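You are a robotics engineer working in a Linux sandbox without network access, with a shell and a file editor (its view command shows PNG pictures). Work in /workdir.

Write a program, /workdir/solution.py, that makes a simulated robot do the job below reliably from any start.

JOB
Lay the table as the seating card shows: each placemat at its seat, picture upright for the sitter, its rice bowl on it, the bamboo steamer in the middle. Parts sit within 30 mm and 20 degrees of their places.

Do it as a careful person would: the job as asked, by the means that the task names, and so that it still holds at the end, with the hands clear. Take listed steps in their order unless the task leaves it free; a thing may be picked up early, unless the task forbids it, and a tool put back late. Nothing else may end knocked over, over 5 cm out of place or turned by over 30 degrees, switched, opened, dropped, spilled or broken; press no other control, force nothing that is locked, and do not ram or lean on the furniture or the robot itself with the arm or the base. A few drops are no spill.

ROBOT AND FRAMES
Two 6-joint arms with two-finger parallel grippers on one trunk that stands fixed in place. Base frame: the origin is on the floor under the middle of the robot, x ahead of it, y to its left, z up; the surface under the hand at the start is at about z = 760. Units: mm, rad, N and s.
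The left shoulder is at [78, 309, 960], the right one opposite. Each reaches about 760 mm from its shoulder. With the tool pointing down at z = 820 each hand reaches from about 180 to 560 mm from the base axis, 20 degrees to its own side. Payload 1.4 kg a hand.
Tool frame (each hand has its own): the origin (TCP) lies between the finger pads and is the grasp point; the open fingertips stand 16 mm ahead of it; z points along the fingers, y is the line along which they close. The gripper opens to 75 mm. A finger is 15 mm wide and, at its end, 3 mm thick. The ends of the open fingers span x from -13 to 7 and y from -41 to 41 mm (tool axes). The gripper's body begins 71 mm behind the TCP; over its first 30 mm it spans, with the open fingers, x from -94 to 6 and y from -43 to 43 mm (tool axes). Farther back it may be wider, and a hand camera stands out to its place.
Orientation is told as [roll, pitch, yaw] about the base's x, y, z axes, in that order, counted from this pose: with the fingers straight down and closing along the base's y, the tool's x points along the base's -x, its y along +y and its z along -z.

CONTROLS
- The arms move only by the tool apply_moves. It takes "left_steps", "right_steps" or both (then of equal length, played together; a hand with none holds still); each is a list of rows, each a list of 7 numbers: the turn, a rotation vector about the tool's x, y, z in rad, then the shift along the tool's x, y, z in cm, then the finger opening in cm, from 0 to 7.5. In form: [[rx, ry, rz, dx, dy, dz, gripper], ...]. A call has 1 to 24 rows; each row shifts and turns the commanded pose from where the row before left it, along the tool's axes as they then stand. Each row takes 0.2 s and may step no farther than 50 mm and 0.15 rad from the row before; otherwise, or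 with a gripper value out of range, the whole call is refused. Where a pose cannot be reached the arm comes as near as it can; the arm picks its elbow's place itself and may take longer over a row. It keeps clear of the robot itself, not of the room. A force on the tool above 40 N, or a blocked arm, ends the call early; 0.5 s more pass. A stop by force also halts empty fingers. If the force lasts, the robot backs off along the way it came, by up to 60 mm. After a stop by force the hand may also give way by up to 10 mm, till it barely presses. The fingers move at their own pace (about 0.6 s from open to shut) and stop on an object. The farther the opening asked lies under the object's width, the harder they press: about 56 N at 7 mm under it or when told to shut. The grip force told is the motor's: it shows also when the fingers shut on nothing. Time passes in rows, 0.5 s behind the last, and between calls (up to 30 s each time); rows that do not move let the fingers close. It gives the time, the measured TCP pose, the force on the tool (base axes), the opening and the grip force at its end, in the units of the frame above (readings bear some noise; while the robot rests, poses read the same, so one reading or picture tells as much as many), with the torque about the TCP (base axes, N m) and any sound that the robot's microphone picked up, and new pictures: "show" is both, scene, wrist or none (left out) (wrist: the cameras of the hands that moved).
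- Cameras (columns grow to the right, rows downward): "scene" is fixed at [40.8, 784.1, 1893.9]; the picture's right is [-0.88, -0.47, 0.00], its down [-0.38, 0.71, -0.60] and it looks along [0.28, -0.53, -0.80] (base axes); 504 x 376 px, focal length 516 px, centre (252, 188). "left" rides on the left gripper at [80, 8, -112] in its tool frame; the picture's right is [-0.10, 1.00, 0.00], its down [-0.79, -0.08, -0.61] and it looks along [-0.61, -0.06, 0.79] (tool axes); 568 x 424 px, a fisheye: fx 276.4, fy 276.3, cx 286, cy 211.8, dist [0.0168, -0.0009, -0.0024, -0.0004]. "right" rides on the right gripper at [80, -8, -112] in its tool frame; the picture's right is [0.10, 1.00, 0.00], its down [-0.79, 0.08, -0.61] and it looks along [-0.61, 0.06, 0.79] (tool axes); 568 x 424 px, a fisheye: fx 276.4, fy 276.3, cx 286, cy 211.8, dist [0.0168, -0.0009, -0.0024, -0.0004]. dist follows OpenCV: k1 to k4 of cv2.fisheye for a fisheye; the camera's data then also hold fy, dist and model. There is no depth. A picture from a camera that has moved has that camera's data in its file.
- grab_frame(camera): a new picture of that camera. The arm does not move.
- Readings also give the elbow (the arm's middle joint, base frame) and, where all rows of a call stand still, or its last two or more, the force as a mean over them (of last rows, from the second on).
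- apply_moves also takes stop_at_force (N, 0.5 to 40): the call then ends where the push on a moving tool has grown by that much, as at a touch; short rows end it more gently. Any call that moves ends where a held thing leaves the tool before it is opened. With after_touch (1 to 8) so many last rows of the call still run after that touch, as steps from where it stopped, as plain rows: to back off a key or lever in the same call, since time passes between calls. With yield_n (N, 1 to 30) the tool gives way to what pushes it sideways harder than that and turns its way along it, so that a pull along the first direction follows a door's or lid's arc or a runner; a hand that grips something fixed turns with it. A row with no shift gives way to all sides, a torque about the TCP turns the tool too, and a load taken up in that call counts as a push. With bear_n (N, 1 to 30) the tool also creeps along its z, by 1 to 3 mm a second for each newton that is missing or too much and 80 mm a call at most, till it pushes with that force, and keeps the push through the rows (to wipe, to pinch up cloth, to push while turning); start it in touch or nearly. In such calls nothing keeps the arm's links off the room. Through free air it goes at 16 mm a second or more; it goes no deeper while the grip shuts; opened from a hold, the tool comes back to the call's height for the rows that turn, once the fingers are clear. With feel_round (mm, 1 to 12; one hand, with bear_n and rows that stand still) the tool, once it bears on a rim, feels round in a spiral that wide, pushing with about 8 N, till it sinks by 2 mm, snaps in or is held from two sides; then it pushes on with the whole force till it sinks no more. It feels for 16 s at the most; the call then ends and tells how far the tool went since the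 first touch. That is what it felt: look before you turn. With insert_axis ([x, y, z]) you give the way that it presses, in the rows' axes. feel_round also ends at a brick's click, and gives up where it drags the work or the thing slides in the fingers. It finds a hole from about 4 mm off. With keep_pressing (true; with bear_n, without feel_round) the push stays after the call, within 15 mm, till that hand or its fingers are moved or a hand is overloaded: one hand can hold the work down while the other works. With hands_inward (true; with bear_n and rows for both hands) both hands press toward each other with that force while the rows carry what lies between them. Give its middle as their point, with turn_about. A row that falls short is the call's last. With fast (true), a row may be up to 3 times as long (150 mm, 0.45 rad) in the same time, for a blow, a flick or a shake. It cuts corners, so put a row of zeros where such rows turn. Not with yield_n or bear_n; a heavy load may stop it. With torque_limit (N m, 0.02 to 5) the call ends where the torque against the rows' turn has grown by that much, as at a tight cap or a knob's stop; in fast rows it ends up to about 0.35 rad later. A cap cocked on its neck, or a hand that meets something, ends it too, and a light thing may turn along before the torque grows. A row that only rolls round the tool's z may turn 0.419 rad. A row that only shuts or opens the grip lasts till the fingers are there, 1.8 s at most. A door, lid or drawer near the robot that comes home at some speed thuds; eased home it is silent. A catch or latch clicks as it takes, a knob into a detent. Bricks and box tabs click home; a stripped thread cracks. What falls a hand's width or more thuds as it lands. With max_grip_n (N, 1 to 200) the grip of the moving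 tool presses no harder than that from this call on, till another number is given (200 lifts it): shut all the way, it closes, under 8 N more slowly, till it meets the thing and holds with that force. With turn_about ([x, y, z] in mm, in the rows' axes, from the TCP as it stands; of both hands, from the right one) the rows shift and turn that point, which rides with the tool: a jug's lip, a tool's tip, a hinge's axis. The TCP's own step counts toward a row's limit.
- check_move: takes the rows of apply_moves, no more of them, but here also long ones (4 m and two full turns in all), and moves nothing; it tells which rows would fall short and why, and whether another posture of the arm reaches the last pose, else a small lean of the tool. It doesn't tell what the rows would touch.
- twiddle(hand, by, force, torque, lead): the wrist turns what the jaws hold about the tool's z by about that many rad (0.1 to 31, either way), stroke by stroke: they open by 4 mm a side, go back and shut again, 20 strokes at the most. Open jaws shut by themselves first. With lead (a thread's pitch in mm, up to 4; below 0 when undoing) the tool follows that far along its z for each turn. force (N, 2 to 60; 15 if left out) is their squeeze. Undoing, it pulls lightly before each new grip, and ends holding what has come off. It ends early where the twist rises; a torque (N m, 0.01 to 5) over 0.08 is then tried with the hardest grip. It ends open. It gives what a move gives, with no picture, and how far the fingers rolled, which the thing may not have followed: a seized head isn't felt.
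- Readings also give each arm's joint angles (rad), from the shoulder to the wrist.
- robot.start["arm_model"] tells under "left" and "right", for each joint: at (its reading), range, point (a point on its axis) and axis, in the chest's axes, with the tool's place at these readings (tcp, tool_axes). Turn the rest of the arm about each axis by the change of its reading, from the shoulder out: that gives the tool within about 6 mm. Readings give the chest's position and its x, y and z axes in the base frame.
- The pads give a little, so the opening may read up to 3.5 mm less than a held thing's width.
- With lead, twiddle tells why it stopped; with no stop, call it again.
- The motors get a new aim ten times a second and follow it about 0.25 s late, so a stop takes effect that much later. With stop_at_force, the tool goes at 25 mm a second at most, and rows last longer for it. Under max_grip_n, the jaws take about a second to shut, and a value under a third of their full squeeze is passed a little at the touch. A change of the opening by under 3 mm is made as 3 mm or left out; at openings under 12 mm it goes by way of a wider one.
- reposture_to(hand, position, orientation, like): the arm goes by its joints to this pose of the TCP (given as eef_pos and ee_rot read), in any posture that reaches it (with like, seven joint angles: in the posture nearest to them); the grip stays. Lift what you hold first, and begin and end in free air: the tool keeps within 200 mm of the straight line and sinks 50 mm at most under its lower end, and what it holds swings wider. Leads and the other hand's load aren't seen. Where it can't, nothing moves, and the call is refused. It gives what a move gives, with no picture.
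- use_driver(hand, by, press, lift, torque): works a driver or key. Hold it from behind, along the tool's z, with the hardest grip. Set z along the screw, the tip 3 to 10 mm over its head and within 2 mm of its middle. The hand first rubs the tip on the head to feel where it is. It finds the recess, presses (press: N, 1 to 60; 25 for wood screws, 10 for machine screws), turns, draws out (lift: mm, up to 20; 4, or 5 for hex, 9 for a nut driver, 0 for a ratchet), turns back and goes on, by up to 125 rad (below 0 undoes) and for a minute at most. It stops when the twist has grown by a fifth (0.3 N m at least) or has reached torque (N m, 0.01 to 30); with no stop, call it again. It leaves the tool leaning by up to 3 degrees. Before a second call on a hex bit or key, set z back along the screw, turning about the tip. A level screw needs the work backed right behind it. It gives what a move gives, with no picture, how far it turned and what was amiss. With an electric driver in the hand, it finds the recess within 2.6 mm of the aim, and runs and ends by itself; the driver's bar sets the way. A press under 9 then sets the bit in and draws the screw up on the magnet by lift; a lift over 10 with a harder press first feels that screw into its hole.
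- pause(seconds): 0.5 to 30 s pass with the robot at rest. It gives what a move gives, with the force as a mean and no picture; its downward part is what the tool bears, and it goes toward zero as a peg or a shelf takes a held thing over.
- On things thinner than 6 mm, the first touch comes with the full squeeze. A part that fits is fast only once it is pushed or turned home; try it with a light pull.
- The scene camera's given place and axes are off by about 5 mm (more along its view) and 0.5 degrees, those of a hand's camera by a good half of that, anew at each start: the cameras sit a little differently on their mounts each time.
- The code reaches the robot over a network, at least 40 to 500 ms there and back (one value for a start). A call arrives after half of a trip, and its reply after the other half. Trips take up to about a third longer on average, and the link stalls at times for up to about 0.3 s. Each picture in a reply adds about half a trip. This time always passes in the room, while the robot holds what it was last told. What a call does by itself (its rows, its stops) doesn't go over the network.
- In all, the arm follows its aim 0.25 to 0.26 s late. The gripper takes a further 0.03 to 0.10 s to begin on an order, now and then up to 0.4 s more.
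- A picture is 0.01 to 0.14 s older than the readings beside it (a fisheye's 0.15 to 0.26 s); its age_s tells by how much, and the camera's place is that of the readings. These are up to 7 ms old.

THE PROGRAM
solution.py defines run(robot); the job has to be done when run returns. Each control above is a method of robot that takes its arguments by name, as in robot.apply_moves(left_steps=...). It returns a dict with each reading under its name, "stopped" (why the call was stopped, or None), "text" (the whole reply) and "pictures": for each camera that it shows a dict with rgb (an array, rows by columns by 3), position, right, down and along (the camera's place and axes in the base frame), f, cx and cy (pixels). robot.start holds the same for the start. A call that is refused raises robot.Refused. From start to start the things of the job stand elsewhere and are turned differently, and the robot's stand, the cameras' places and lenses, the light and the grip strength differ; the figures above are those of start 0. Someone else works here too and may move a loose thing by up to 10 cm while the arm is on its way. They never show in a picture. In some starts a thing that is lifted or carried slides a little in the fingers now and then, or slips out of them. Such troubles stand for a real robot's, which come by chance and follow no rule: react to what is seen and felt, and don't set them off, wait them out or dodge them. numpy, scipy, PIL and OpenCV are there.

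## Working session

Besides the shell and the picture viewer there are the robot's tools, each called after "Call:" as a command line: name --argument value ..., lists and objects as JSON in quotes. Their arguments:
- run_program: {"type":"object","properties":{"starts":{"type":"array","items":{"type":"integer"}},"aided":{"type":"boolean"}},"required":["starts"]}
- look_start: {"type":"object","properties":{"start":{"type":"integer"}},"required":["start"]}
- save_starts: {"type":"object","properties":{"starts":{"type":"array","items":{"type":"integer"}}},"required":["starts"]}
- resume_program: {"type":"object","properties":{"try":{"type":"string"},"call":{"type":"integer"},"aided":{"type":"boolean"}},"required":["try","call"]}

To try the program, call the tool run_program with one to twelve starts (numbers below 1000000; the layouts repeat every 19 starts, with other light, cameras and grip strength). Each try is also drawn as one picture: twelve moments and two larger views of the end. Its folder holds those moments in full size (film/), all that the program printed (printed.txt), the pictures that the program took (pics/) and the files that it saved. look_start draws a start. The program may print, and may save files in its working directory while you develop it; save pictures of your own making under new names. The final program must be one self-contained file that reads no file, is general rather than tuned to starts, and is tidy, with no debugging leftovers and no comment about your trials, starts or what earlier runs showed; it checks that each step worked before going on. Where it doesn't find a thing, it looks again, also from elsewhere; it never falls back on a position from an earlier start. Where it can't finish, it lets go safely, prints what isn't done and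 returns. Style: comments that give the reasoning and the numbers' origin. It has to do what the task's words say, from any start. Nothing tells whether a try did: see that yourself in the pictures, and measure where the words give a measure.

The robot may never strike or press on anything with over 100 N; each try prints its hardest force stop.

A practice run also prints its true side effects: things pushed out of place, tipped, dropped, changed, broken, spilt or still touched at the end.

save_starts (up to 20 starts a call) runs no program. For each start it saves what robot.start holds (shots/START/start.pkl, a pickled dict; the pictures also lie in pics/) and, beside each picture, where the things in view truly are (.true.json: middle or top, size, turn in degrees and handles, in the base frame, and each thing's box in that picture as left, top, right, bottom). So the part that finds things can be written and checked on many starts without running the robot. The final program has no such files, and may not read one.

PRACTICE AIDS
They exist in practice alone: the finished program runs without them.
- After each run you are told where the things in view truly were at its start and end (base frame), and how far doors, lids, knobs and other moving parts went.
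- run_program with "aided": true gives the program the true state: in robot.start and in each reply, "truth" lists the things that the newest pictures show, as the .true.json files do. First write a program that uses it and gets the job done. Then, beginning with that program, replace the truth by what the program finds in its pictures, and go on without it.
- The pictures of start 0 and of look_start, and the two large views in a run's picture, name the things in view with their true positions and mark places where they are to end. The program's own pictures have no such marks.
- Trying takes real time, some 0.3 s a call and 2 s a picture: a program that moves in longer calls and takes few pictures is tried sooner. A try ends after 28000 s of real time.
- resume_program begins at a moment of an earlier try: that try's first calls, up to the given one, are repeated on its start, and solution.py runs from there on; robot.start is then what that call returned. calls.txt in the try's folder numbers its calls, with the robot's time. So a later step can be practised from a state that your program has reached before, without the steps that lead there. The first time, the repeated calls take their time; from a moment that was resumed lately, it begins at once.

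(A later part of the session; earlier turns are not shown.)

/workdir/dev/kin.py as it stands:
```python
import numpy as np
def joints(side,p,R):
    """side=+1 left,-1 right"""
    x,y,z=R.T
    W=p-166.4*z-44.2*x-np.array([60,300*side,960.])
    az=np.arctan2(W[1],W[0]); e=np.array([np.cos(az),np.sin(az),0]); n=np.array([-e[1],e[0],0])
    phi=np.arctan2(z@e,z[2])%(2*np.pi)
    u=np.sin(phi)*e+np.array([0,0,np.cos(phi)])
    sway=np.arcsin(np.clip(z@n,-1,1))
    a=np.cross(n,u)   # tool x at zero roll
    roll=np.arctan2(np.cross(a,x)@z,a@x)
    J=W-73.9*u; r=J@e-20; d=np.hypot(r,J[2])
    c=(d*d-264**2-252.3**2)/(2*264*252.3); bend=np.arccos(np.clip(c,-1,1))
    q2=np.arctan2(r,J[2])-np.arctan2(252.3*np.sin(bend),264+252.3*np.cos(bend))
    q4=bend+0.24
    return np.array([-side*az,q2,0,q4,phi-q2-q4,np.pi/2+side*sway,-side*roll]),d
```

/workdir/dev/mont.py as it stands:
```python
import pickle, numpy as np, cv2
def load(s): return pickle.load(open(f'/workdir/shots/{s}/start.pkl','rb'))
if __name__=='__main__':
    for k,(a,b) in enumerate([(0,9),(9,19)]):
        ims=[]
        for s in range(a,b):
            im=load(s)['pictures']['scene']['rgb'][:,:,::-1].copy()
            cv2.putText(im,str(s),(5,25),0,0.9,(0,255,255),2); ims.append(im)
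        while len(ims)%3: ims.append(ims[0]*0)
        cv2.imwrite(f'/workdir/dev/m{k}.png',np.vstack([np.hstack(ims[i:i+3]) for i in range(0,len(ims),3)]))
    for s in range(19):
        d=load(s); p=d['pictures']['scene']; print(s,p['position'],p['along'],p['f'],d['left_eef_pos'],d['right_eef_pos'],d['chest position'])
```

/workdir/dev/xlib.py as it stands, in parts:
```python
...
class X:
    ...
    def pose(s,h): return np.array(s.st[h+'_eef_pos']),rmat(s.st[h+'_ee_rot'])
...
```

View /workdir/dev/a.png

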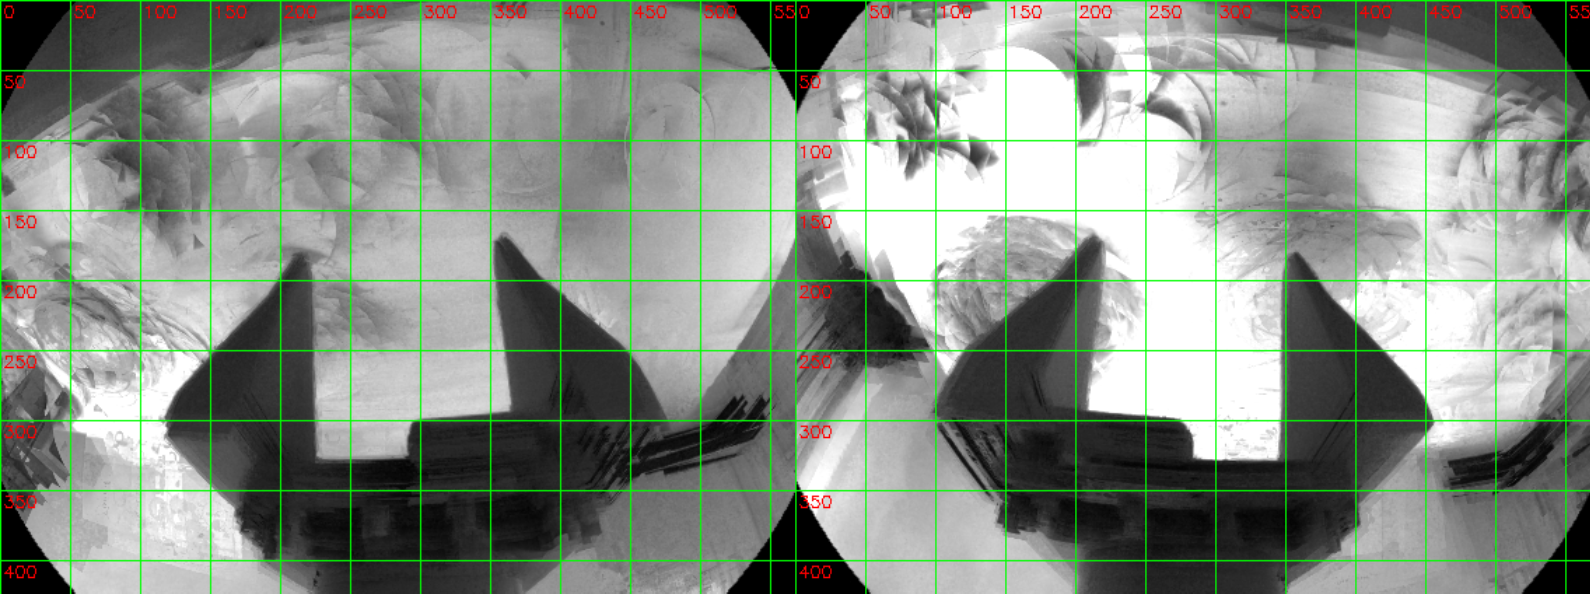

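```bash
mkdir -p /workdir/dev/src; cd /workdir/dev; cat > src/p1_base.py <<'E'
import cv2
import numpy as np
from scipy.optimize import least_squares
from scipy.spatial.transform import Rotation

TOP = 760.0                      # height of the table top
TABLE_SIZE = (700.0, 1250.0)     # depth and width, first guess; fitted anew in every run
MAT_R, MAT_H = 85.0, 4.0         # sizes of the things, mm
BOWL_R, BOWL_H = 57.0, 58.0
STEAMER_R, STEAMER_H = 88.0, 52.0
SIDE = {"left": 1, "right": -1}
UP = np.array([0.0, 0.0, 1.0])


def norm(v):
    return np.linalg.norm(v, axis=-1)


def unit(v):
    return v / (norm(v)[..., None] + 1e-9)


def towards(angle):
    return np.stack([np.cos(angle), np.sin(angle)], -1)


def bearing(v):
    return np.arctan2(v[..., 1], v[..., 0])


def wrap(angle):
    return (angle + np.pi) % (2 * np.pi) - np.pi


def at_height(xy, z):
    xy = np.asarray(xy, float)
    return np.concatenate([xy, np.broadcast_to(z, xy.shape[:-1])[..., None]], -1)


def turn(rotvec):
    return Rotation.from_rotvec(rotvec).as_matrix()


def spin(xy, angle):
    c, s = np.cos(angle), np.sin(angle)
    return np.asarray(xy) @ np.array([[c, s], [-s, c]])


E
cat > src/p2_view.py <<'E'
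# ---------------------------------------------------------------- pictures and the table

# Outline of the open left hand in its own picture, with 8 px to spare; the right is its mirror image.
HAND_OUTLINE = np.array([(212, 168), (232, 172), (236, 290), (352, 285), (344, 160), (366, 158), (392, 192),
                         (462, 245), (487, 302), (440, 365), (432, 400), (410, 424), (190, 424), (160, 395),
                         (158, 360), (108, 305), (140, 243), (190, 200)])


class Table:
    """The top as a rectangle: middle, turn, depth (away from the robot) and width."""

    def __init__(self, values):
        self.values = np.array(values, float)
        self.middle, self.yaw, self.size = self.values[:2], self.values[2], self.values[3:]

    def to_base(self, local):
        return self.middle + spin(local, self.yaw)

    def margin(self, xy):
        """How far inside the nearest edge a point lies."""
        return (self.size / 2 - np.abs(spin(xy - self.middle, -self.yaw))).min(-1)

    def edge_planes(self, eye):
        """For each edge its ends as seen from the eye, and the normal of their plane, pointing off the table."""
        corners = self.to_base(np.array([(1, 1), (1, -1), (-1, -1), (-1, 1)]) * self.size / 2)
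        first = at_height(corners, TOP) - eye
        second = np.roll(first, -1, 0)
        return unit(first), unit(second), -unit(np.cross(first, second))


class View:
    """One picture with its camera's lens and pose."""

    def __init__(self, picture, camera):
        self.camera = camera
        self.rgb = np.asarray(picture["rgb"], np.float32)
        self.told = (np.array(picture["position"], float),
                     np.array([picture["right"], picture["down"], picture["along"]], float))
        self.eye, self.axes = self.told
        self.focal = np.array([picture["f"], picture.get("fy", picture["f"])])
        self.centre = np.array([picture["cx"], picture["cy"]])
        self.dist = picture["dist"] if picture.get("model") == "fisheye" else None
        height, width = self.rgb.shape[:2]
        self.clear = np.zeros((height, width), np.uint8)
        self.clear[2:-2, 2:-2] = 1
        if camera in SIDE:
            outline = HAND_OUTLINE if camera == "left" else HAND_OUTLINE * (-1, 1) + (width, 0)
            cv2.fillPoly(self.clear, [outline.astype(np.int32)], 0)
            rows, columns = np.indices((height, width))
            self.clear[np.hypot(columns - self.centre[0], rows - self.centre[1]) > 304] = 0   # the lens's rim
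        # The wood is far redder than anything on or around it, in light and in shade.
        soft = cv2.GaussianBlur(self.rgb, (0, 0), 0.8)
        red = (soft[..., 0] - soft[..., 1]) / (soft[..., 0] + 15)
        reddish = red[(red > 0.38) & (self.clear > 0)]
        self.wood = red / (np.median(reddish) if len(reddish) > 500 else 0.53)
        self.edges = {}

    def bend(self, angle):
        return 1 + sum(k * angle ** (2 * i + 2) for i, k in enumerate(self.dist))

    def project(self, points):
        q = (points - self.eye) @ self.axes.T
        if self.dist is None:
            return self.centre + self.focal * q[..., :2] / np.maximum(q[..., 2:], 1e-3)
        angle = np.minimum(np.arctan2(norm(q[..., :2]), q[..., 2]), 1.4)
        return self.centre + self.focal * unit(q[..., :2]) * (angle * self.bend(angle))[..., None]

    def own_rays(self, pixels):
        """Unit rays in the camera's own axes."""
        q = (pixels - self.centre) / self.focal
        if self.dist is None:
            return unit(at_height(q, 1.0))
        angle = norm(q)
        for _ in range(4):
            angle = norm(q) / self.bend(angle)
        return at_height(unit(q) * np.sin(angle)[..., None], np.cos(angle))

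    def sample(self, image, points):
        """The image's values where these points (rows by columns by 3) show."""
        pixels = self.project(points).astype(np.float32)
        return cv2.remap(image, pixels[..., 0], pixels[..., 1], cv2.INTER_LINEAR)

    def shift_pose(self, change):
        self.eye, self.axes = self.told[0] + change[:3], self.told[1] @ turn(change[3:]).T

    def find_edges(self, table, slack):
        """Collect rays along each edge of the table, within slack (rad) of where it is expected."""
        self.edges = {}
        mask = cv2.morphologyEx((self.wood > 0.55).astype(np.uint8), cv2.MORPH_OPEN, np.ones((3, 3)))
        count, labels, stats, _ = cv2.connectedComponentsWithStats(mask * self.clear)
        if count < 2:
            return
        mask = (labels == 1 + stats[1:, cv2.CC_STAT_AREA].argmax()).astype(np.uint8)
        border = (mask > cv2.erode(mask, np.ones((3, 3)))) & (cv2.erode(self.clear, np.ones((5, 5))) > 0)
        soft = cv2.GaussianBlur(self.wood, (0, 0), 1.0)
        slope = np.stack(np.gradient(soft)[::-1], -1)[border]
        pixels = np.argwhere(border)[:, ::-1]
        sharp = norm(slope) > 0.08                  # the border of a glare is much softer than an edge
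        slope, pixels, level = slope[sharp], pixels[sharp], soft[border][sharp]
        pixels = pixels + slope * ((0.5 - level) / norm(slope) ** 2)[:, None]
        own = self.own_rays(pixels)
        rays = own @ self.axes
        outward = unit(self.own_rays(pixels - unit(slope)) @ self.axes - rays)
        rng = np.random.default_rng(0)
        for edge, (first, second, normal) in enumerate(zip(*table.edge_planes(self.eye))):
            near = ((np.abs(rays @ normal) < slack) & (outward @ normal > 0.9)
                    & (np.cross(rays, first) @ normal > -slack) & (np.cross(second, rays) @ normal > -slack))
            if near.sum() < 25:
                continue
            pairs = rays[near][rng.integers(near.sum(), size=(2, 150))]
            trials = unit(np.cross(*pairs))
            trials = (trials * np.sign(trials @ normal)[:, None])[np.abs(trials @ normal) > np.cos(slack)]
            if not len(trials):
                continue
            off = rays[near] @ trials.T * self.focal[0]
            # An edge has no wood beyond it: that tells it from the foot of the card.
            best = ((np.abs(off) < 0.8).sum(0) - (off > 3).sum(0)).argmax()
            on = np.abs(off[:, best]) < 1.0
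            if on.sum() >= 25:
                self.edges[edge] = own[near][on]

    def misfit(self, table):
        """Distances of the found edges from the table's, in units of their error (a third of a pixel a piece)."""
        normals = table.edge_planes(self.eye)[2]
        parts = [rays @ self.axes @ normals[edge] * self.focal[0] * 3 * np.sqrt(2 / len(rays))
                 for edge, rays in self.edges.items()]
        return np.concatenate(parts) if parts else np.zeros(0)

    def doubt(self):
        """How far the told place (mm) and turn (rad) of this camera may be off."""
        return np.repeat((6.0, 0.06) if self.camera in SIDE else (5.0, 0.008), 3)


E
cat > t8.py <<'E'
import sys
exec(open('src/p1_base.py').read()+open('src/p2_view.py').read())
from mont import load
def fit(views,table):
    for slack in (0.17,0.05):
        for v in views: v.find_edges(table,slack)
        def res(x):
            t=Table(x[:5]); out=[(x[3:5]-TABLE_SIZE)/30]
            for v,c in zip(views,x[5:].reshape(-1,6)):
                v.shift_pose(c); out+= [v.misfit(t),c/v.doubt()]
            return np.concatenate(out)
        x0=np.r_[table.values,np.zeros(6*len(views))]
        r=least_squares(res,x0,x_scale=np.r_[10,10,.01,10,10,np.concatenate([v.doubt() for v in views])]); res(r.x); table=Table(r.x[:5])
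    return table,r
ims=[]
np.set_printoptions(precision=1,suppress=True,linewidth=200)
for s in range(19):
    d=load(s); views=[View(d['pictures'][c],c) for c in ('left','right','scene')]
    t,r=fit(views,Table([550,0,0.0,*TABLE_SIZE]))
    c=r.x[5:].reshape(-1,6).copy(); c[:,3:]*=57.3
    print(s,t.middle,round(t.yaw*57.3,1),t.size,'cost',round(r.cost,1),*c,[{e:len(q) for e,q in v.edges.items()} for v in views])
    if s in (0,3,5,8):
      for v in views:
        im=v.rgb[:,:,::-1].astype(np.uint8).copy()
        cs=t.to_base(np.array([(1, 1), (1, -1), (-1, -1), (-1, 1),(1,1)]) * t.size / 2)
        for a,b in zip(cs,cs[1:]):
            for p in v.project(at_height(np.linspace(a,b,60),TOP)): cv2.circle(im,tuple(np.round(p).astype(int).clip(-999,999).tolist()),1,(0,255,0),-1)
        for q in v.edges.values():
            for p in v.project(v.eye+q@v.axes*300): im[int(round(p[1])),int(round(p[0]))]=(255,0,0)
        ims.append(cv2.resize(im,(568,424)))
cv2.imwrite('a.png',np.vstack([np.hstack(ims[i:i+3]) for i in range(0,12,3)]))
E
time python t8.py
```

```text
0 [561.6  -2.7] 3.3 [ 701.6 1239.4] cost 20.1 [-7.8  6.4  4.8  0.2  1.5 -1.8] [ 3.   0.6  6.1  0.4  0.9 -0.2] [ 3.3 -4.9  0.   0.3  0.5 -0.1] [{0: 43, 2: 521, 3: 184}, {0: 43, 1: 143, 2: 219, 3: 35}, {0: 305, 1: 108, 2: 212, 3: 95}]
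1 [574.7 -13.7] 3.2 [ 707.8 1251.3] cost 13.8 [-1.5  2.9  0.  -0.3 -2.1  1.2] [ 3.  -1.8  6.7 -1.2  0.9 -1.4] [-1.1 -0.8 -3.9  0.3 -0.   0. ] [{0: 74, 2: 514, 3: 193}, {1: 187, 2: 622, 3: 152}, {0: 273, 1: 213, 2: 392, 3: 64}]
2 [563.1  -6.8] 3.5 [ 694.7 1232.3] cost 22.9 [-10.4  -0.1  -2.8   1.8  -4.9  -1.5] [ 7.5  2.1  5.6 -1.7  3.1  0.7] [ 2.  -1.4  1.4  0.6  0.6 -0.5] [{0: 57, 1: 54, 2: 390, 3: 194}, {0: 41, 1: 200, 2: 631, 3: 35}, {0: 244, 1: 116, 2: 195, 3: 26}]
3 [539.1 -70.8] 1.9 [ 705.5 1258. ] cost 41.8 [-16.7  -0.6  11.2  -1.5  -4.6  -0.1] [13.7  0.7  7.7 -0.3 -0.7 -2.1] [ 2.1 -0.1 -5.   0.4  0.6 -1.4] [{0: 53, 2: 188}, {0: 37, 1: 183, 2: 174, 3: 40}, {0: 268, 1: 172, 2: 277, 3: 69}]
4 [585.3  26.6] 3.5 [ 702.2 1211.1] cost 51.3 [ 3.4  9.8  0.8  2.4 -3.8  0.5] [-11.2  -0.7   1.3   5.1  -5.1   0.9] [ 5.5 -6.4  1.3  1.4  0.4  1.3] [{0: 59, 1: 75, 2: 496, 3: 191}, {0: 30, 2: 461}, {0: 261, 1: 164, 2: 95, 3: 85}]
5 [516.9  35.2] 3.0 [ 703.8 1242.2] cost 13.0 [-0.   0.1  0.   0.1  1.3 -2.4] [ 2.1 -0.9  7.  -1.3  0.8 -3.8] [-1.5  0.5 -1.7  0.3  0.5 -0.1] [{3: 213}, {0: 38, 1: 168, 2: 209, 3: 46}, {0: 267, 1: 108, 2: 264, 3: 201}]
6 [521.5 -12.6] 3.4 [ 710.8 1253.5] cost 22.1 [-4.3  0.8  1.9 -0.5 -2.6  3.9] [ 5.5 -1.4  3.5 -3.5  1.  -1.6] [-0.8  0.4 -3.  -0.2  0.4 -0.2] [{0: 42, 1: 46, 2: 69, 3: 200}, {0: 54, 1: 190, 2: 514, 3: 109}, {0: 271, 1: 217, 2: 227, 3: 63}]
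7 [519.5  45.1] 3.4 [ 708.5 1231.7] cost 37.4 [-0.7 -2.2  6.  -0.5 -0.5  3.9] [ 4.6 -4.  -5.1 -3.3  1.1  2.1] [-2.7  4.3  4.6  0.6 -0.3  0.1] [{0: 62, 1: 69, 2: 186, 3: 212}, {0: 38, 1: 180, 2: 185, 3: 43}, {0: 298, 1: 253, 2: 319}]
8 [518.6  11.2] 0.2 [ 675.2 1229.3] cost 74.1 [ 11.3 -26.6   2.4  -2.1  -0.7  -0.8] [-10.8  17.9  -5.5   0.8  -3.3  -3.8] [-0.4  6.1  0.5  3.4 -0.8  0.4] [{0: 28, 1: 107, 2: 232, 3: 157}, {0: 35, 1: 144, 2: 256, 3: 41}, {0: 252, 1: 41, 2: 156}]
9 [520.6  39.3] 3.2 [ 706.5 1243.2] cost 15.9 [-8.5  2.1  0.1 -0.5 -2.8  0.4] [ 3.7 -2.9  5.2 -0.2  1.   2.8] [ 3.3  0.6 -1.   0.1  0.6 -0. ] [{0: 41, 1: 80, 2: 165, 3: 229}, {0: 61, 1: 264, 2: 175}, {0: 280, 1: 138, 2: 146, 3: 276}]
10 [523.  -11.1] 3.2 [ 703.7 1236.3] cost 53.4 [-2.6  4.5 10.2 -1.7  0.3  1.2] [ 4.8  2.5 -6.7 -1.1 -1.3  0.6] [-1.5 -4.8  0.8  0.2  0.  -0.4] [{0: 35, 1: 71, 2: 211, 3: 202}, {0: 45, 1: 188, 2: 51}, {0: 287, 1: 50, 2: 223, 3: 64}]
11 [510.3 -16.1] 1.3 [ 694.4 1256.5] cost 139.3 [ 8.7  6.4 -2.8 -1.  -1.6 -2.1] [-14.2   0.8  -7.5   1.3  -3.    0.1] [ 3.8 -5.  -2.9  0.8  0.7 -0.3] [{0: 49, 1: 76, 2: 148, 3: 212}, {1: 158, 2: 142, 3: 54}, {0: 272, 1: 223, 2: 211, 3: 174}]
12 [514.2 -77.2] 2.6 [ 669.8 1203.6] cost 31.8 [ 4.   0.2 -3.1  0.9 -0.3  2.1] [11.6 10.1 -6.1  0.1  2.8 -2.7] [-10.8  -7.2   6.7  -1.3   0.6  -1.6] [{0: 43, 2: 140}, {0: 46, 1: 196, 2: 637, 3: 41}, {0: 151, 2: 34, 3: 174}]
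13 [535.1 -47.8] 3.5 [ 717.4 1273.6] cost 28.4 [ 2.9  0.3  2.9 -2.5 -1.1 -3.2] [-2.8  1.8 -3.4 -1.3 -4.3  3. ] [-0.1 -1.5 -3.1  0.2 -0.5  0.1] [{1: 63, 2: 375, 3: 117}, {0: 35, 1: 151, 2: 125, 3: 40}, {0: 232, 1: 108, 2: 318, 3: 46}]
14 [508.8 -65.7] 3.4 [ 702.6 1247.4] cost 21.5 [-2.1  0.1  0.4  3.5  2.7  3.3] [ 1.  -3.1 11.9 -1.1  3.4 -1. ] [ 0.7  2.1 -2.5 -0.   0.  -0.2] [{0: 60, 1: 151, 2: 357, 3: 282}, {0: 30, 1: 181, 2: 545, 3: 98}, {0: 322, 1: 222, 2: 311, 3: 74}]
15 [570.7   3.4] 3.5 [ 703.2 1240.8] cost 13.0 [ 1.1  0.8  0.3  1.7  0.7 -3.1] [-1.8  4.6  1.5  0.9 -0.6 -0.4] [ 0.4 -3.8  3.2  0.2  0.4 -0. ] [{2: 255, 3: 199}, {0: 38, 1: 203, 2: 645, 3: 45}, {0: 280, 1: 125, 2: 267, 3: 226}]
16 [432.9 -74.1] -2.6 [ 588.1 1426.7] cost 387.3 [-1.1 22.7 36.5  3.9 -6.4 -5. ] [-33.6  -4.8  60.8  -5.1   1.5  -5.7] [ 24.1 -12.4 -35.1  -0.5   5.   -4.9] [{0: 69, 2: 57, 3: 196}, {0: 102, 1: 104, 2: 385, 3: 92}, {0: 189, 1: 173, 2: 107}]
17 [511.8 -48.9] 2.5 [ 688.1 1234.7] cost 21.5 [2.9 1.4 6.  1.4 2.4 1.4] [ 4.4  2.3 -4.8 -1.   0.7 -1.5] [-5.1 -2.6  1.6  0.8  0.6 -0.5] [{0: 46, 1: 184, 2: 351, 3: 278}, {0: 52, 1: 199, 2: 30}, {0: 225, 2: 112, 3: 65}]
18 [514.   40.6] 2.9 [ 699.4 1243. ] cost 67.6 [-0.1 10.   7.6 -1.5  0.1 -5.3] [-1.9  3.4 -5.5 -1.9 -0.9  1.4] [ 1.4 -9.3 -4.1  0.6  0.2 -0.1] [{0: 38, 1: 118, 2: 247, 3: 218}, {0: 39, 1: 182, 2: 128, 3: 47}, {0: 151, 1: 140, 2: 272, 3: 167}]
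real	0m3.626s
user	0m6.593s
sys	0m0.172s
```

View /workdir/dev/a.png

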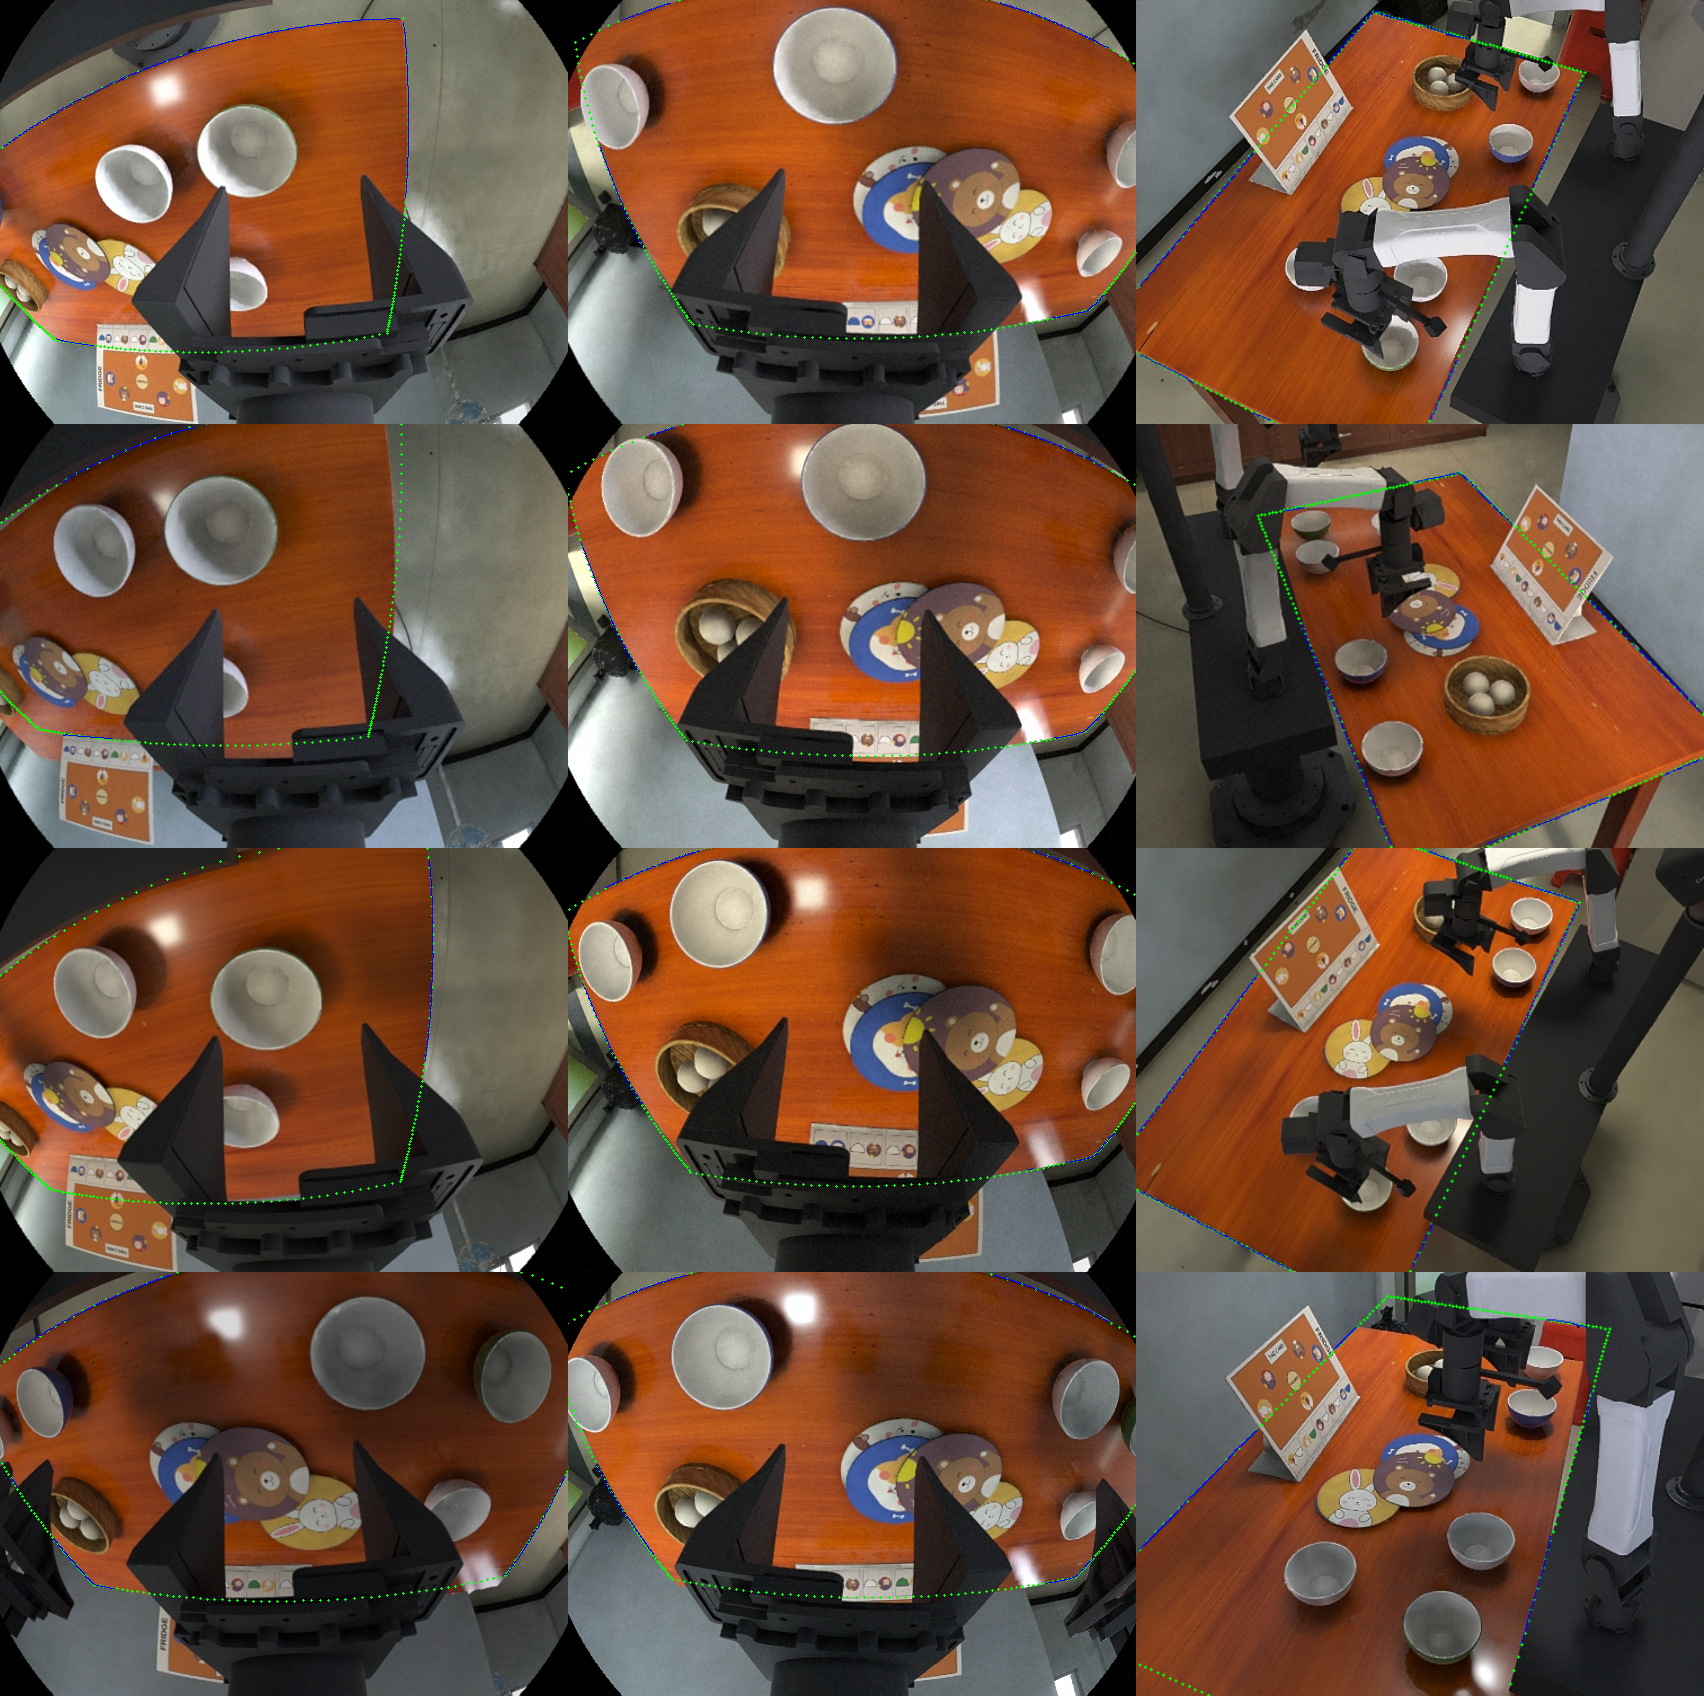

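```bash
cd /workdir/dev
cat > src/p4_arm.py <<'E'
# ---------------------------------------------------------------- the arms

# Measures from the arm model: axis of the first joint, upper arm, forearm, wrist link, and wrist to TCP.
SHOULDER_X, SHOULDER_Y, SHOULDER_Z, SHOULDER_OUT = 60.0, 300.0, 960.0, 20.0
UPPER_ARM, FOREARM, WRIST_LINK, HAND_Z, HAND_X = 264.0, 252.3, 73.9, 166.4, 44.2
LEAST_BEND = 0.64                # nearer to full stretch the arm's force reading runs wild
TIP = 16.0                       # the fingertips stand this far ahead of the TCP
DOWN = np.diag([-1.0, 1.0, -1.0])


def shoulder(hand):
    return np.array([SHOULDER_X, SHOULDER_Y * SIDE[hand]])


def dot(a, b):
    return (a * b).sum(-1)


def about(axis, angle):
    angle = np.asarray(angle, float)
    return turn(angle.reshape(-1, 1) * np.eye(3)[axis]).reshape(angle.shape + (3, 3))


def pointing(azimuth, tilt, roll):
    """Tool axes with the fingers swung outward from straight down by tilt, and rolled about themselves."""
    return about(2, azimuth) @ about(1, -np.asarray(tilt)) @ DOWN @ about(2, roll)


def posture_of(hand, pos, rot):
    """Azimuth, shoulder lift, elbow bend, wrist pitch, sway and roll for poses of the TCP."""
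    x, z = rot[..., 0], rot[..., 2]
    wrist = pos - HAND_Z * z - HAND_X * x - at_height(shoulder(hand), SHOULDER_Z)
    azimuth = bearing(wrist)
    out = at_height(towards(azimuth), 0.0)
    across = np.cross(UP, out)
    pitch = np.arctan2(dot(z, out), z[..., 2]) % (2 * np.pi)
    link = np.sin(pitch)[..., None] * out + np.cos(pitch)[..., None] * UP
    unrolled = np.cross(across, link)
    roll = np.arctan2(dot(np.cross(unrolled, x), z), dot(unrolled, x))
    end = wrist - WRIST_LINK * link
    far, high = dot(end, out) - SHOULDER_OUT, end[..., 2]
    bend = np.arccos(np.clip((far ** 2 + high ** 2 - UPPER_ARM ** 2 - FOREARM ** 2) / (2 * UPPER_ARM * FOREARM), -1, 1))
    lift = np.arctan2(far, high) - np.arctan2(FOREARM * np.sin(bend), UPPER_ARM + FOREARM * np.cos(bend))
    return np.stack([azimuth, lift, bend, pitch, np.arcsin(np.clip(dot(z, across), -1, 1)), roll], -1)


def pose_of(hand, posture):
    azimuth, lift, bend, pitch, sway, roll = np.moveaxis(posture, -1, 0)
    far = SHOULDER_OUT + UPPER_ARM * np.sin(lift) + FOREARM * np.sin(lift + bend) + WRIST_LINK * np.sin(pitch)
    high = SHOULDER_Z + UPPER_ARM * np.cos(lift) + FOREARM * np.cos(lift + bend) + WRIST_LINK * np.cos(pitch)
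    rot = about(2, azimuth) @ about(1, pitch) @ about(0, -sway) @ about(2, roll)
    wrist = at_height(shoulder(hand) + far[..., None] * towards(azimuth), high)
    return wrist + HAND_Z * rot[..., 2] + HAND_X * rot[..., 0], rot


def reaches(hand, pos, rot):
    """Whether the joints allow these poses, with 0.07 rad to spare."""
    azimuth, lift, bend, pitch, sway, roll = np.moveaxis(posture_of(hand, pos, rot), -1, 0)
    return ((bend > LEAST_BEND) & (bend < 2.6) & (np.abs(pitch - lift - bend - 0.24) < 1.47)
            & (np.abs(sway) < 1.0) & (np.abs(roll) < 1.99) & (np.abs(azimuth) < 1.45))


def hand_points(opening):
    """Points on the outside of the hand, in tool axes."""
    points = []
    # Each finger widens from its tip: (height above the tip, front edge, thickness).
    for height, front, thick in ((0, -13, 3), (20, -32, 10), (40, -54, 18), (58, -78, 26), (75, -94, 32)):
        points += [(x, side * (opening / 2 + thick), TIP - height)
                   for x in (front, (front + 7) / 2, 7) for side in (-1, 1)]
    points += [(x, y, z) for x in (-94, -44, 6) for y in (-50, 0, 50) for z in (-68, -101)]      # body
    points += [(x, y, z) for x in (45, 75, 105) for y in (-22, 22) for z in (-100, -135)]        # camera
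    points += [(-44 + x, y, z) for x, y in ((-35, 0), (35, 0), (0, -35), (0, 35)) for z in (-140, -190)]
    return np.array(points, float)


class Hindered(Exception):
    """A move was cut short."""


class Arm:
    """Keeps track of the commanded pose, from which every row counts, and turns paths into rows."""

    def __init__(self, robot, hand):
        self.robot, self.hand = robot, hand
        self.opening = 75.0
        self.read(robot.start)
        self.aim = self.pos, self.rot

    def read(self, reply):
        self.pos = np.array(reply[self.hand + "_eef_pos"], float)
        self.rot = Rotation.from_euler("xyz", reply[self.hand + "_ee_rot"]).as_matrix() @ DOWN
        self.width = reply[self.hand + "_width"]
        self.force = np.array(reply[self.hand + "_wrist_force"], float)

    @property
    def tip(self):
        return self.pos + TIP * self.rot[:, 2]

    def send(self, rows, **options):
        for first in range(0, len(rows), 24):
            reply = self.robot.apply_moves(**{self.hand + "_steps": rows[first:first + 24]}, **options)
            self.read(reply)
            if reply["stopped"] or "out of reach" in reply["text"]:
                self.aim = self.pos, self.rot
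                raise Hindered(f"{self.hand} arm: {reply['stopped'] or 'out of reach'}")

    def follow(self, positions, rotations, pace, rest=0, **options):
        """Go through these poses at no more than pace mm a row, then stand still for some rows."""
        pos, rot = self.aim
        rows = []
        for next_pos, next_rot in zip(positions, rotations):
            swing = Rotation.from_matrix(rot.T @ next_rot).as_rotvec()
            count = int(np.ceil(max(norm(next_pos - pos) / pace, norm(swing) / 0.145, 1e-6)))
            step = (next_pos - pos) / count
            for _ in range(count):
                rows.append([*(swing / count), *(rot.T @ step / 10), self.opening / 10])
                rot = rot @ turn(swing / count)
            pos = next_pos
        self.aim = pos, rot
        self.send(rows + [[0.0] * 6 + [self.opening / 10]] * rest, **options)

    def shift(self, by, pace, rest=0):
        self.follow([self.aim[0] + by], [self.aim[1]], pace, rest)

    def grip(self, opening):
        self.opening = opening
        self.send([[0.0] * 6 + [opening / 10]])

    def joint_path(self, start, goal):
        """Poses on the way by the joints: every one of them can be reached if both ends can."""
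        first, last = posture_of(self.hand, *start), posture_of(self.hand, *goal)
        pos, rot = pose_of(self.hand, np.linspace(first, last, 200))
        swing = Rotation.from_matrix(rot[:-1].transpose(0, 2, 1) @ rot[1:]).magnitude()
        rows = np.r_[0, np.cumsum(np.maximum(norm(np.diff(pos, axis=0)) / 36, swing / 0.135))]
        picks = np.searchsorted(rows, np.linspace(0, rows[-1], int(rows[-1]) + 2)[1:] - 1e-9)
        return pos[picks], rot[picks]


E
cat > t9.py <<'E'
exec(open('src/p1_base.py').read()+open('src/p4_arm.py').read())
from kin import joints
rng=np.random.default_rng(1)
for i in range(5):
    p=np.array([400,-200,820.])+rng.normal(size=3)*50; R=pointing(rng.normal()*.4,.3,rng.normal())@turn(rng.normal(size=3)*.1)
    q=posture_of('right',p,R); p2,R2=pose_of('right',q); print(np.round(q,3),np.round(joints(-1,p,R)[0],3),np.abs(p2-p).max(),np.abs(R2-R).max(),reaches('right',p,R))
E
python t9.py; cat ../runs/006_start0/calls.txt | head -40; cat ../runs/006_start0/printed.txt | head -40
```

```text
[ 0.388  0.392  1.699  3.013 -0.276  1.866] [0.388 0.392 0.    1.939 0.681 1.847 1.866] 5.684341886080802e-14 2.220446049250313e-16 True
[ 0.372  0.409  1.756  2.813 -0.006 -0.531] [ 0.372  0.409  0.     1.996  0.408  1.577 -0.531] 1.1368683772161603e-13 6.661338147750939e-16 True
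[ 0.204  0.542  1.722  2.967 -0.018  0.408] [0.204 0.542 0.    1.962 0.462 1.589 0.408] 1.1368683772161603e-13 3.3306690738754696e-16 True
[-2.400e-02  7.000e-02  2.235e+00  3.053e+00 -1.000e-03  2.450e-01] [-0.024  0.07   0.     2.475  0.509  1.572  0.245] 1.1368683772161603e-13 2.3592239273284576e-16 True
[ 0.556  0.449  1.536  2.907  0.072 -0.224] [ 0.556  0.449  0.     1.776  0.682  1.499 -0.224] 5.684341886080802e-14 3.3306690738754696e-16 True
1 2.0 s apply_moves
2 3.0 s apply_moves
3 4.3 s apply_moves
4 5.7 s apply_moves
5 7.2 s apply_moves
6 8.8 s apply_moves
7 10.3 s apply_moves
8 11.4 s apply_moves
9 12.6 s apply_moves
10 15.1 s apply_moves
11 16.2 s apply_moves
12 17.6 s apply_moves
13 20.2 s apply_moves
14 22.7 s apply_moves
15 24.5 s apply_moves
16 26.6 s apply_moves
17 27.9 s apply_moves
18 29.4 s apply_moves
19 31.0 s apply_moves
20 32.4 s apply_moves
21 35.3 s apply_moves
22 36.3 s apply_moves
23 37.7 s apply_moves
24 40.4 s apply_moves
25 42.9 s apply_moves
26 44.7 s apply_moves
27 46.8 s apply_moves
28 48.2 s apply_moves
29 49.7 s apply_moves
30 51.2 s apply_moves
31 52.5 s apply_moves
hover[490 -40 830] t 2.0 [492.3, -42.6, 835.0] [0.003, -0.251, 0.293] F [-7.4, -4.8, -0.4] w 75.1 0.1 None []
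low[490 -40 795] t 3.0 [490.0, -37.9, 793.5] [-0.004, -0.251, 0.304] F [-2.2, -2.7, 1.7] w 75.1 0.0 None []
dn[490. -40. 765.] t 4.3 [491.3, -36.4, 788.3] [0.0, -0.258, 0.304] F [0.8, -0.2, 11.5] w 74.7 0.1 None []
drag[445. -40. 765.] t 5.7 [484.6, -34.7, 789.1] [-0.005, -0.398, 0.269] F [1.3, -4.6, 6.3] w 74.7 0.1 None []
    brown  [491.0, -37.0, 770.0] y-162 t0
drag[400. -40. 765.] t 7.2 [445.4, -25.6, 788.3] [0.005, -0.433, 0.272] F [4.0, 1.1, 6.7] w 75.1 0.0 None []
    brown  [458.0, -30.0, 770.0] y-166 t2
drag[355. -40. 765.] t 8.8 [397.6, -24.1, 785.6] [-0.009, -0.426, 0.306] F [5.0, 0.5, 5.6] w 75.1 0.1 None []
    brown  [413.0, -28.0, 767.0] y-159 t4
drag[310. -40. 765.] t 10.3 [356.0, -21.2, 784.4] [0.0, -0.44, 0.293] F [4.7, 1.2, 4.7] w 75.1 0.0 None []
    brown  [376.0, -26.0, 766.0] y-159 t3
relax[325. -40. 765.] t 11.4 [357.6, -23.3, 784.0] [0.005, -0.405, 0.295] F [0.5, -1.0, 5.8] w 75.1 0.0 None []
up[325. -40. 825.] t 12.6 [325.4, -43.3, 813.5] [-0.028, -0.255, 0.311] F [1.3, -0.3, -2.8] w 75.1 0.1 None []
    brown  [368.0, -30.0, 766.0] y-160 t3 | cat pl [503.0, -119.0, 762.0] y-24 t0 | dog pl [521.0, -103.0, 766.0] y51 t0 | pink b [553.0, 69.0, 762.0] y91 t0 | rabbit [544.0, 68.0, 766.0] y-155 t0
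hover[368. -30. 830.] t 15.1 [366.3, -29.5, 825.8] [-0.007, 0.0, 1.204] F [-2.4, -1.2, -0.5] w 75.1 0.0 None []
low[368. -30. 795.] t 16.2 [366.7, -29.4, 795.4] [0.002, 0.002, 1.202] F [-4.2, -3.8, 1.3] w 75.1 0.0 None []
dn[368. -30. 768.] t 17.6 [367.7, -28.7, 785.4] [-0.002, 0.002, 1.202] F [-1.8, -0.8, 7.3] w 74.7 0.2 None []
    brown  [368.0, -30.0, 766.0] y-160 t3
turn[368. -30. 768.] t 20.2 [380.9, -15.7, 786.1] [-0.001, -0.072, 0.628] F [0.4, 0.0, 6.9] w 75.1 0.1 None []
    brown  [368.0, -31.0, 766.0] y-161 t3
turn[368. -30. 768.] t 22.7 [395.1, -14.7, 785.6] [0.05, -0.107, 0.016] F [2.1, -0.3, 6.6] w 75.1 0.1 None []
    brown  [367.0, -31.0, 764.0] y-161 t1
drag[368.  30. 768.] t 24.5 [380.7, 21.1, 783.5] [-0.022, -0.033, 0.004] F [-1.6, -6.2, 5.8] w 74.7 0.1 None []
    brown  [353.0, -3.0, 762.0] y-161 t0
drag[368. -60. 768.] t 26.6 [379.1, -33.7, 784.0] [0.075, -0.044, -0.002] F [0.9, 4.1, 3.3] w 74.7 0.0 None []
    brown  [349.0, -50.0, 762.0] y-161 t0
drag[368. -30. 768.] t 27.9 [377.3, -28.4, 781.4] [0.014, -0.028, 0.0] F [-2.0, -3.7, 3.7] w 75.1 0.1 None []
    brown  [349.0, -50.0, 762.0] y-161 t0
drag[408. -30. 768.] t 29.4 [384.1, -30.5, 782.1] [-0.016, 0.086, 0.028] F [-7.2, -4.3, 6.0] w 74.7 0.1 None []
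    brown  [349.0, -50.0, 762.0] y-161 t0
drag[368. -30. 768.] t 31.0 [379.3, -27.9, 781.6] [0.012, -0.028, 0.009] F [4.5, 0.9, 5.8] w 75.1 0.0 None []
    brown  [349.0, -50.0, 762.0] y-161 t0
up[368. -30. 828.] t 32.4 [367.7, -32.2, 821.6] [-0.014, 0.009, 0.005] F [-1.5, -1.6, -2.1] w 75.1 0.1 None []
    brown  [349.0, -50.0, 762.0] y-161 t0
hover[349. -50. 830.] t 35.3 [348.5, -50.6, 826.3] [0.004, 0.012, 1.196] F [2.6, 2.3, -0.6] w 75.1 0.1 None []
low[349. -50. 795.] t 36.3 [350.7, -47.9, 800.0] [-0.005, -0.012, 1.201] F [2.4, 2.7, -0.1] w 75.1 0.2 None []
dn[349. -50. 755.] t 37.7 [349.8, -48.0, 782.7] [-0.004, -0.01, 1.201] F [0.9, 0.7, -0.4] w 75.1 0.1 stopped in row 4 (right hand): the force on the tool passed its limit at 40 N (the readings are from after the stop); the commanded pose is now the measured one ['stops so far: 1, the hardest at 40 N', 'stopped in row 4 (right hand): the force on the tool passed its limit at 40 N (the readings are from after the stop); the commanded pose is now the measured one']
    brown  [349.0, -50.0, 762.0] y-161 t0
turn[349. -50. 755.] t 40.4 [347.4, -47.0, 782.9] [0.005, -0.01, 0.609] F [-4.2, -3.3, 2.0] w 75.1 0.0 None ['stops so far: 1, the hardest at 40 N']
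    brown  [349.0, -50.0, 762.0] y-161 t0
```

```bash
cd /workdir; ls dev/src; grep -h -i "out of reach" -r runs/*/printed.txt | head -5
```

```text
p1_base.py
p2_view.py
p4_arm.py
left hand out of reach, approached as far as the arm can: row 2 (row 2: joint 4 at its end (1 is at the shoulder); short by 19.0 mm and 0.0 rad)
right hand out of reach, approached as far as the arm can: row 5 (row 5: joint 4 at its end (1 is at the shoulder); short by 5.0 mm and 0.017 rad)
above[480 -45 850] t 2.1 [469.0, -67.4, 869.0] [0.003, -0.009, 0.434] F [-5.7, -3.5, -0.1] w 75.1 0.1 None ['right hand out of reach, approached as far as the arm can: row 6 (row 6: joint 4 at its end (1 is at the shoulder); short by 28.0 mm and 0.052 rad)']
dn[537 -35 766] | 534 -33 789 | 4 -24 -15 | Fz 0.5 w 0 left hand out of reach, approached as far as the arm can: ro
dn[537 -35 766] | 530 -32 808 | 4 -24 -16 | Fz 1.7 w 0 left hand out of reach, approached as far as the arm can: ro
```

```bash
cd /workdir/dev; cat > xl2.py <<'E'
np.set_printoptions(precision=0,suppress=True,linewidth=200)
def tip_pose(hand, xy, z, tilt, roll):
    rot = pointing(bearing(xy - shoulder(hand)), tilt, roll)
    return at_height(xy, z) - TIP * rot[..., 2], rot
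def least_tilt(hand,xy,roll,z=765):
    for t in np.arange(0,.8,.05):
        if reaches(hand,*tip_pose(hand,np.asarray(xy,float),z,t,roll)).all(): return t
def truth(robot,tag=''):
    r=robot.grab_frame(camera='scene'); T={t['name'].split()[0]:t for t in r['truth'] if 'mat' in t['name']}
    print('   ',tag,' | '.join(f"{k} {t['centre'][0]:.0f},{t['centre'][1]:.0f},{t['centre'][2]:.0f} y{t['yaw']:.0f} t{t['tilt']}" for k,t in sorted(T.items())))
    return {k:np.array(t['centre'],float) for k,t in T.items()}
def st(a,tag):
    print(tag,'tip',a.tip,'lag',a.aim[0]+TIP*a.aim[1][:,2]-a.tip,'rot',np.degrees(Rotation.from_matrix(a.rot@a.aim[1].T).as_rotvec()),'F',a.force)
def travel(a,pose,opening=None):
    if opening is not None: a.opening=opening
    a.follow(*a.joint_path(a.aim,pose),pace=45)
def above(hand,pose,h):
    p,R=pose; p=p+h*UP
    while not reaches(hand,p,R): p=p-at_height(unit(p[:2]-shoulder(hand))*4,0)
    return p,R
def touch(a,pose,opening=0,depth=7):
    travel(a,above(a.hand,pose,80),opening); a.aim=a.pos,a.rot
    p,R=above(a.hand,pose,14); a.follow([p],[R],20); 
    a.follow([pose[0]-depth*UP],[pose[1]],3.5); st(a,'touch'); return a.tip[2]
def lift(a,h=80):
    p=np.r_[a.pos[:2],a.aim[0][2]]
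    a.follow([p,a.pos+8*UP],[a.rot,a.rot],10); p,R=above(a.hand,a.aim,h); a.follow([p],[R],30)
def drag(a,xy0,xy1,z,roll,depth=14,pace=12):
    xy0,xy1=np.array(xy0,float),np.array(xy1,float)
    pts=np.linspace(xy0,xy1+unit(xy1-xy0)*15,int(norm(xy1-xy0)/pace)+2)
    t=least_tilt(a.hand,pts,roll); print('tilt',t)
    z0=touch(a,tip_pose(a.hand,xy0,z,t,roll))
    a.follow(*tip_pose(a.hand,pts,z0-depth,t,roll),pace=pace+1); st(a,'drag')
    for i in range(2):
        e=xy1-a.tip[:2]
        if norm(e)<4: break
        a.shift(at_height(e,0),pace); st(a,'more')
    lift(a)
def home(a): travel(a,(at_height(shoulder(a.hand)+280*towards(.35*SIDE[a.hand]),980),pointing(.35*SIDE[a.hand],.1,0)),75)
E
cat > build_x.sh <<'E'
cat src/p1_base.py src/p4_arm.py xl2.py e1.py > ../solution.py
E
cat > e1.py <<'E'
def twist(a,c,z,amount,opening=60,depth=22):
    az=bearing(c-shoulder(a.hand))
    yaws=az+np.linspace(-amount/2,amount/2,12)
    for t in np.arange(0,.8,.05):
        rot=pointing(yaws,t,0); pos=at_height(c,z)-TIP*rot[...,2]
        if reaches(a.hand,pos,rot).all(): break
    print('twist tilt',t)
    z0=touch(a,(pos[0],rot[0]),opening)
    a.follow(pos+UP*(z0-z-depth),rot,4); st(a,'twisted')
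    lift(a)
def run(robot):
    L,R=Arm(robot,'left'),Arm(robot,'right')
    home(L); T=truth(robot)
    drag(R,T['brown'][:2],(320,-20),772,np.pi/2); home(R); T=truth(robot)
    c=T['dog'][:2]; c=c-40*unit(c-shoulder('right'))
    twist(R,c,768,-1.1); home(R); T=truth(robot,'dog twist')
    c=T['rabbit'][:2]; c=c-40*unit(c-shoulder('left'))
    twist(L,c,768,-1.1); home(L); T=truth(robot,'rabbit twist')
E
sh build_x.sh
```

```text
(no output)
```

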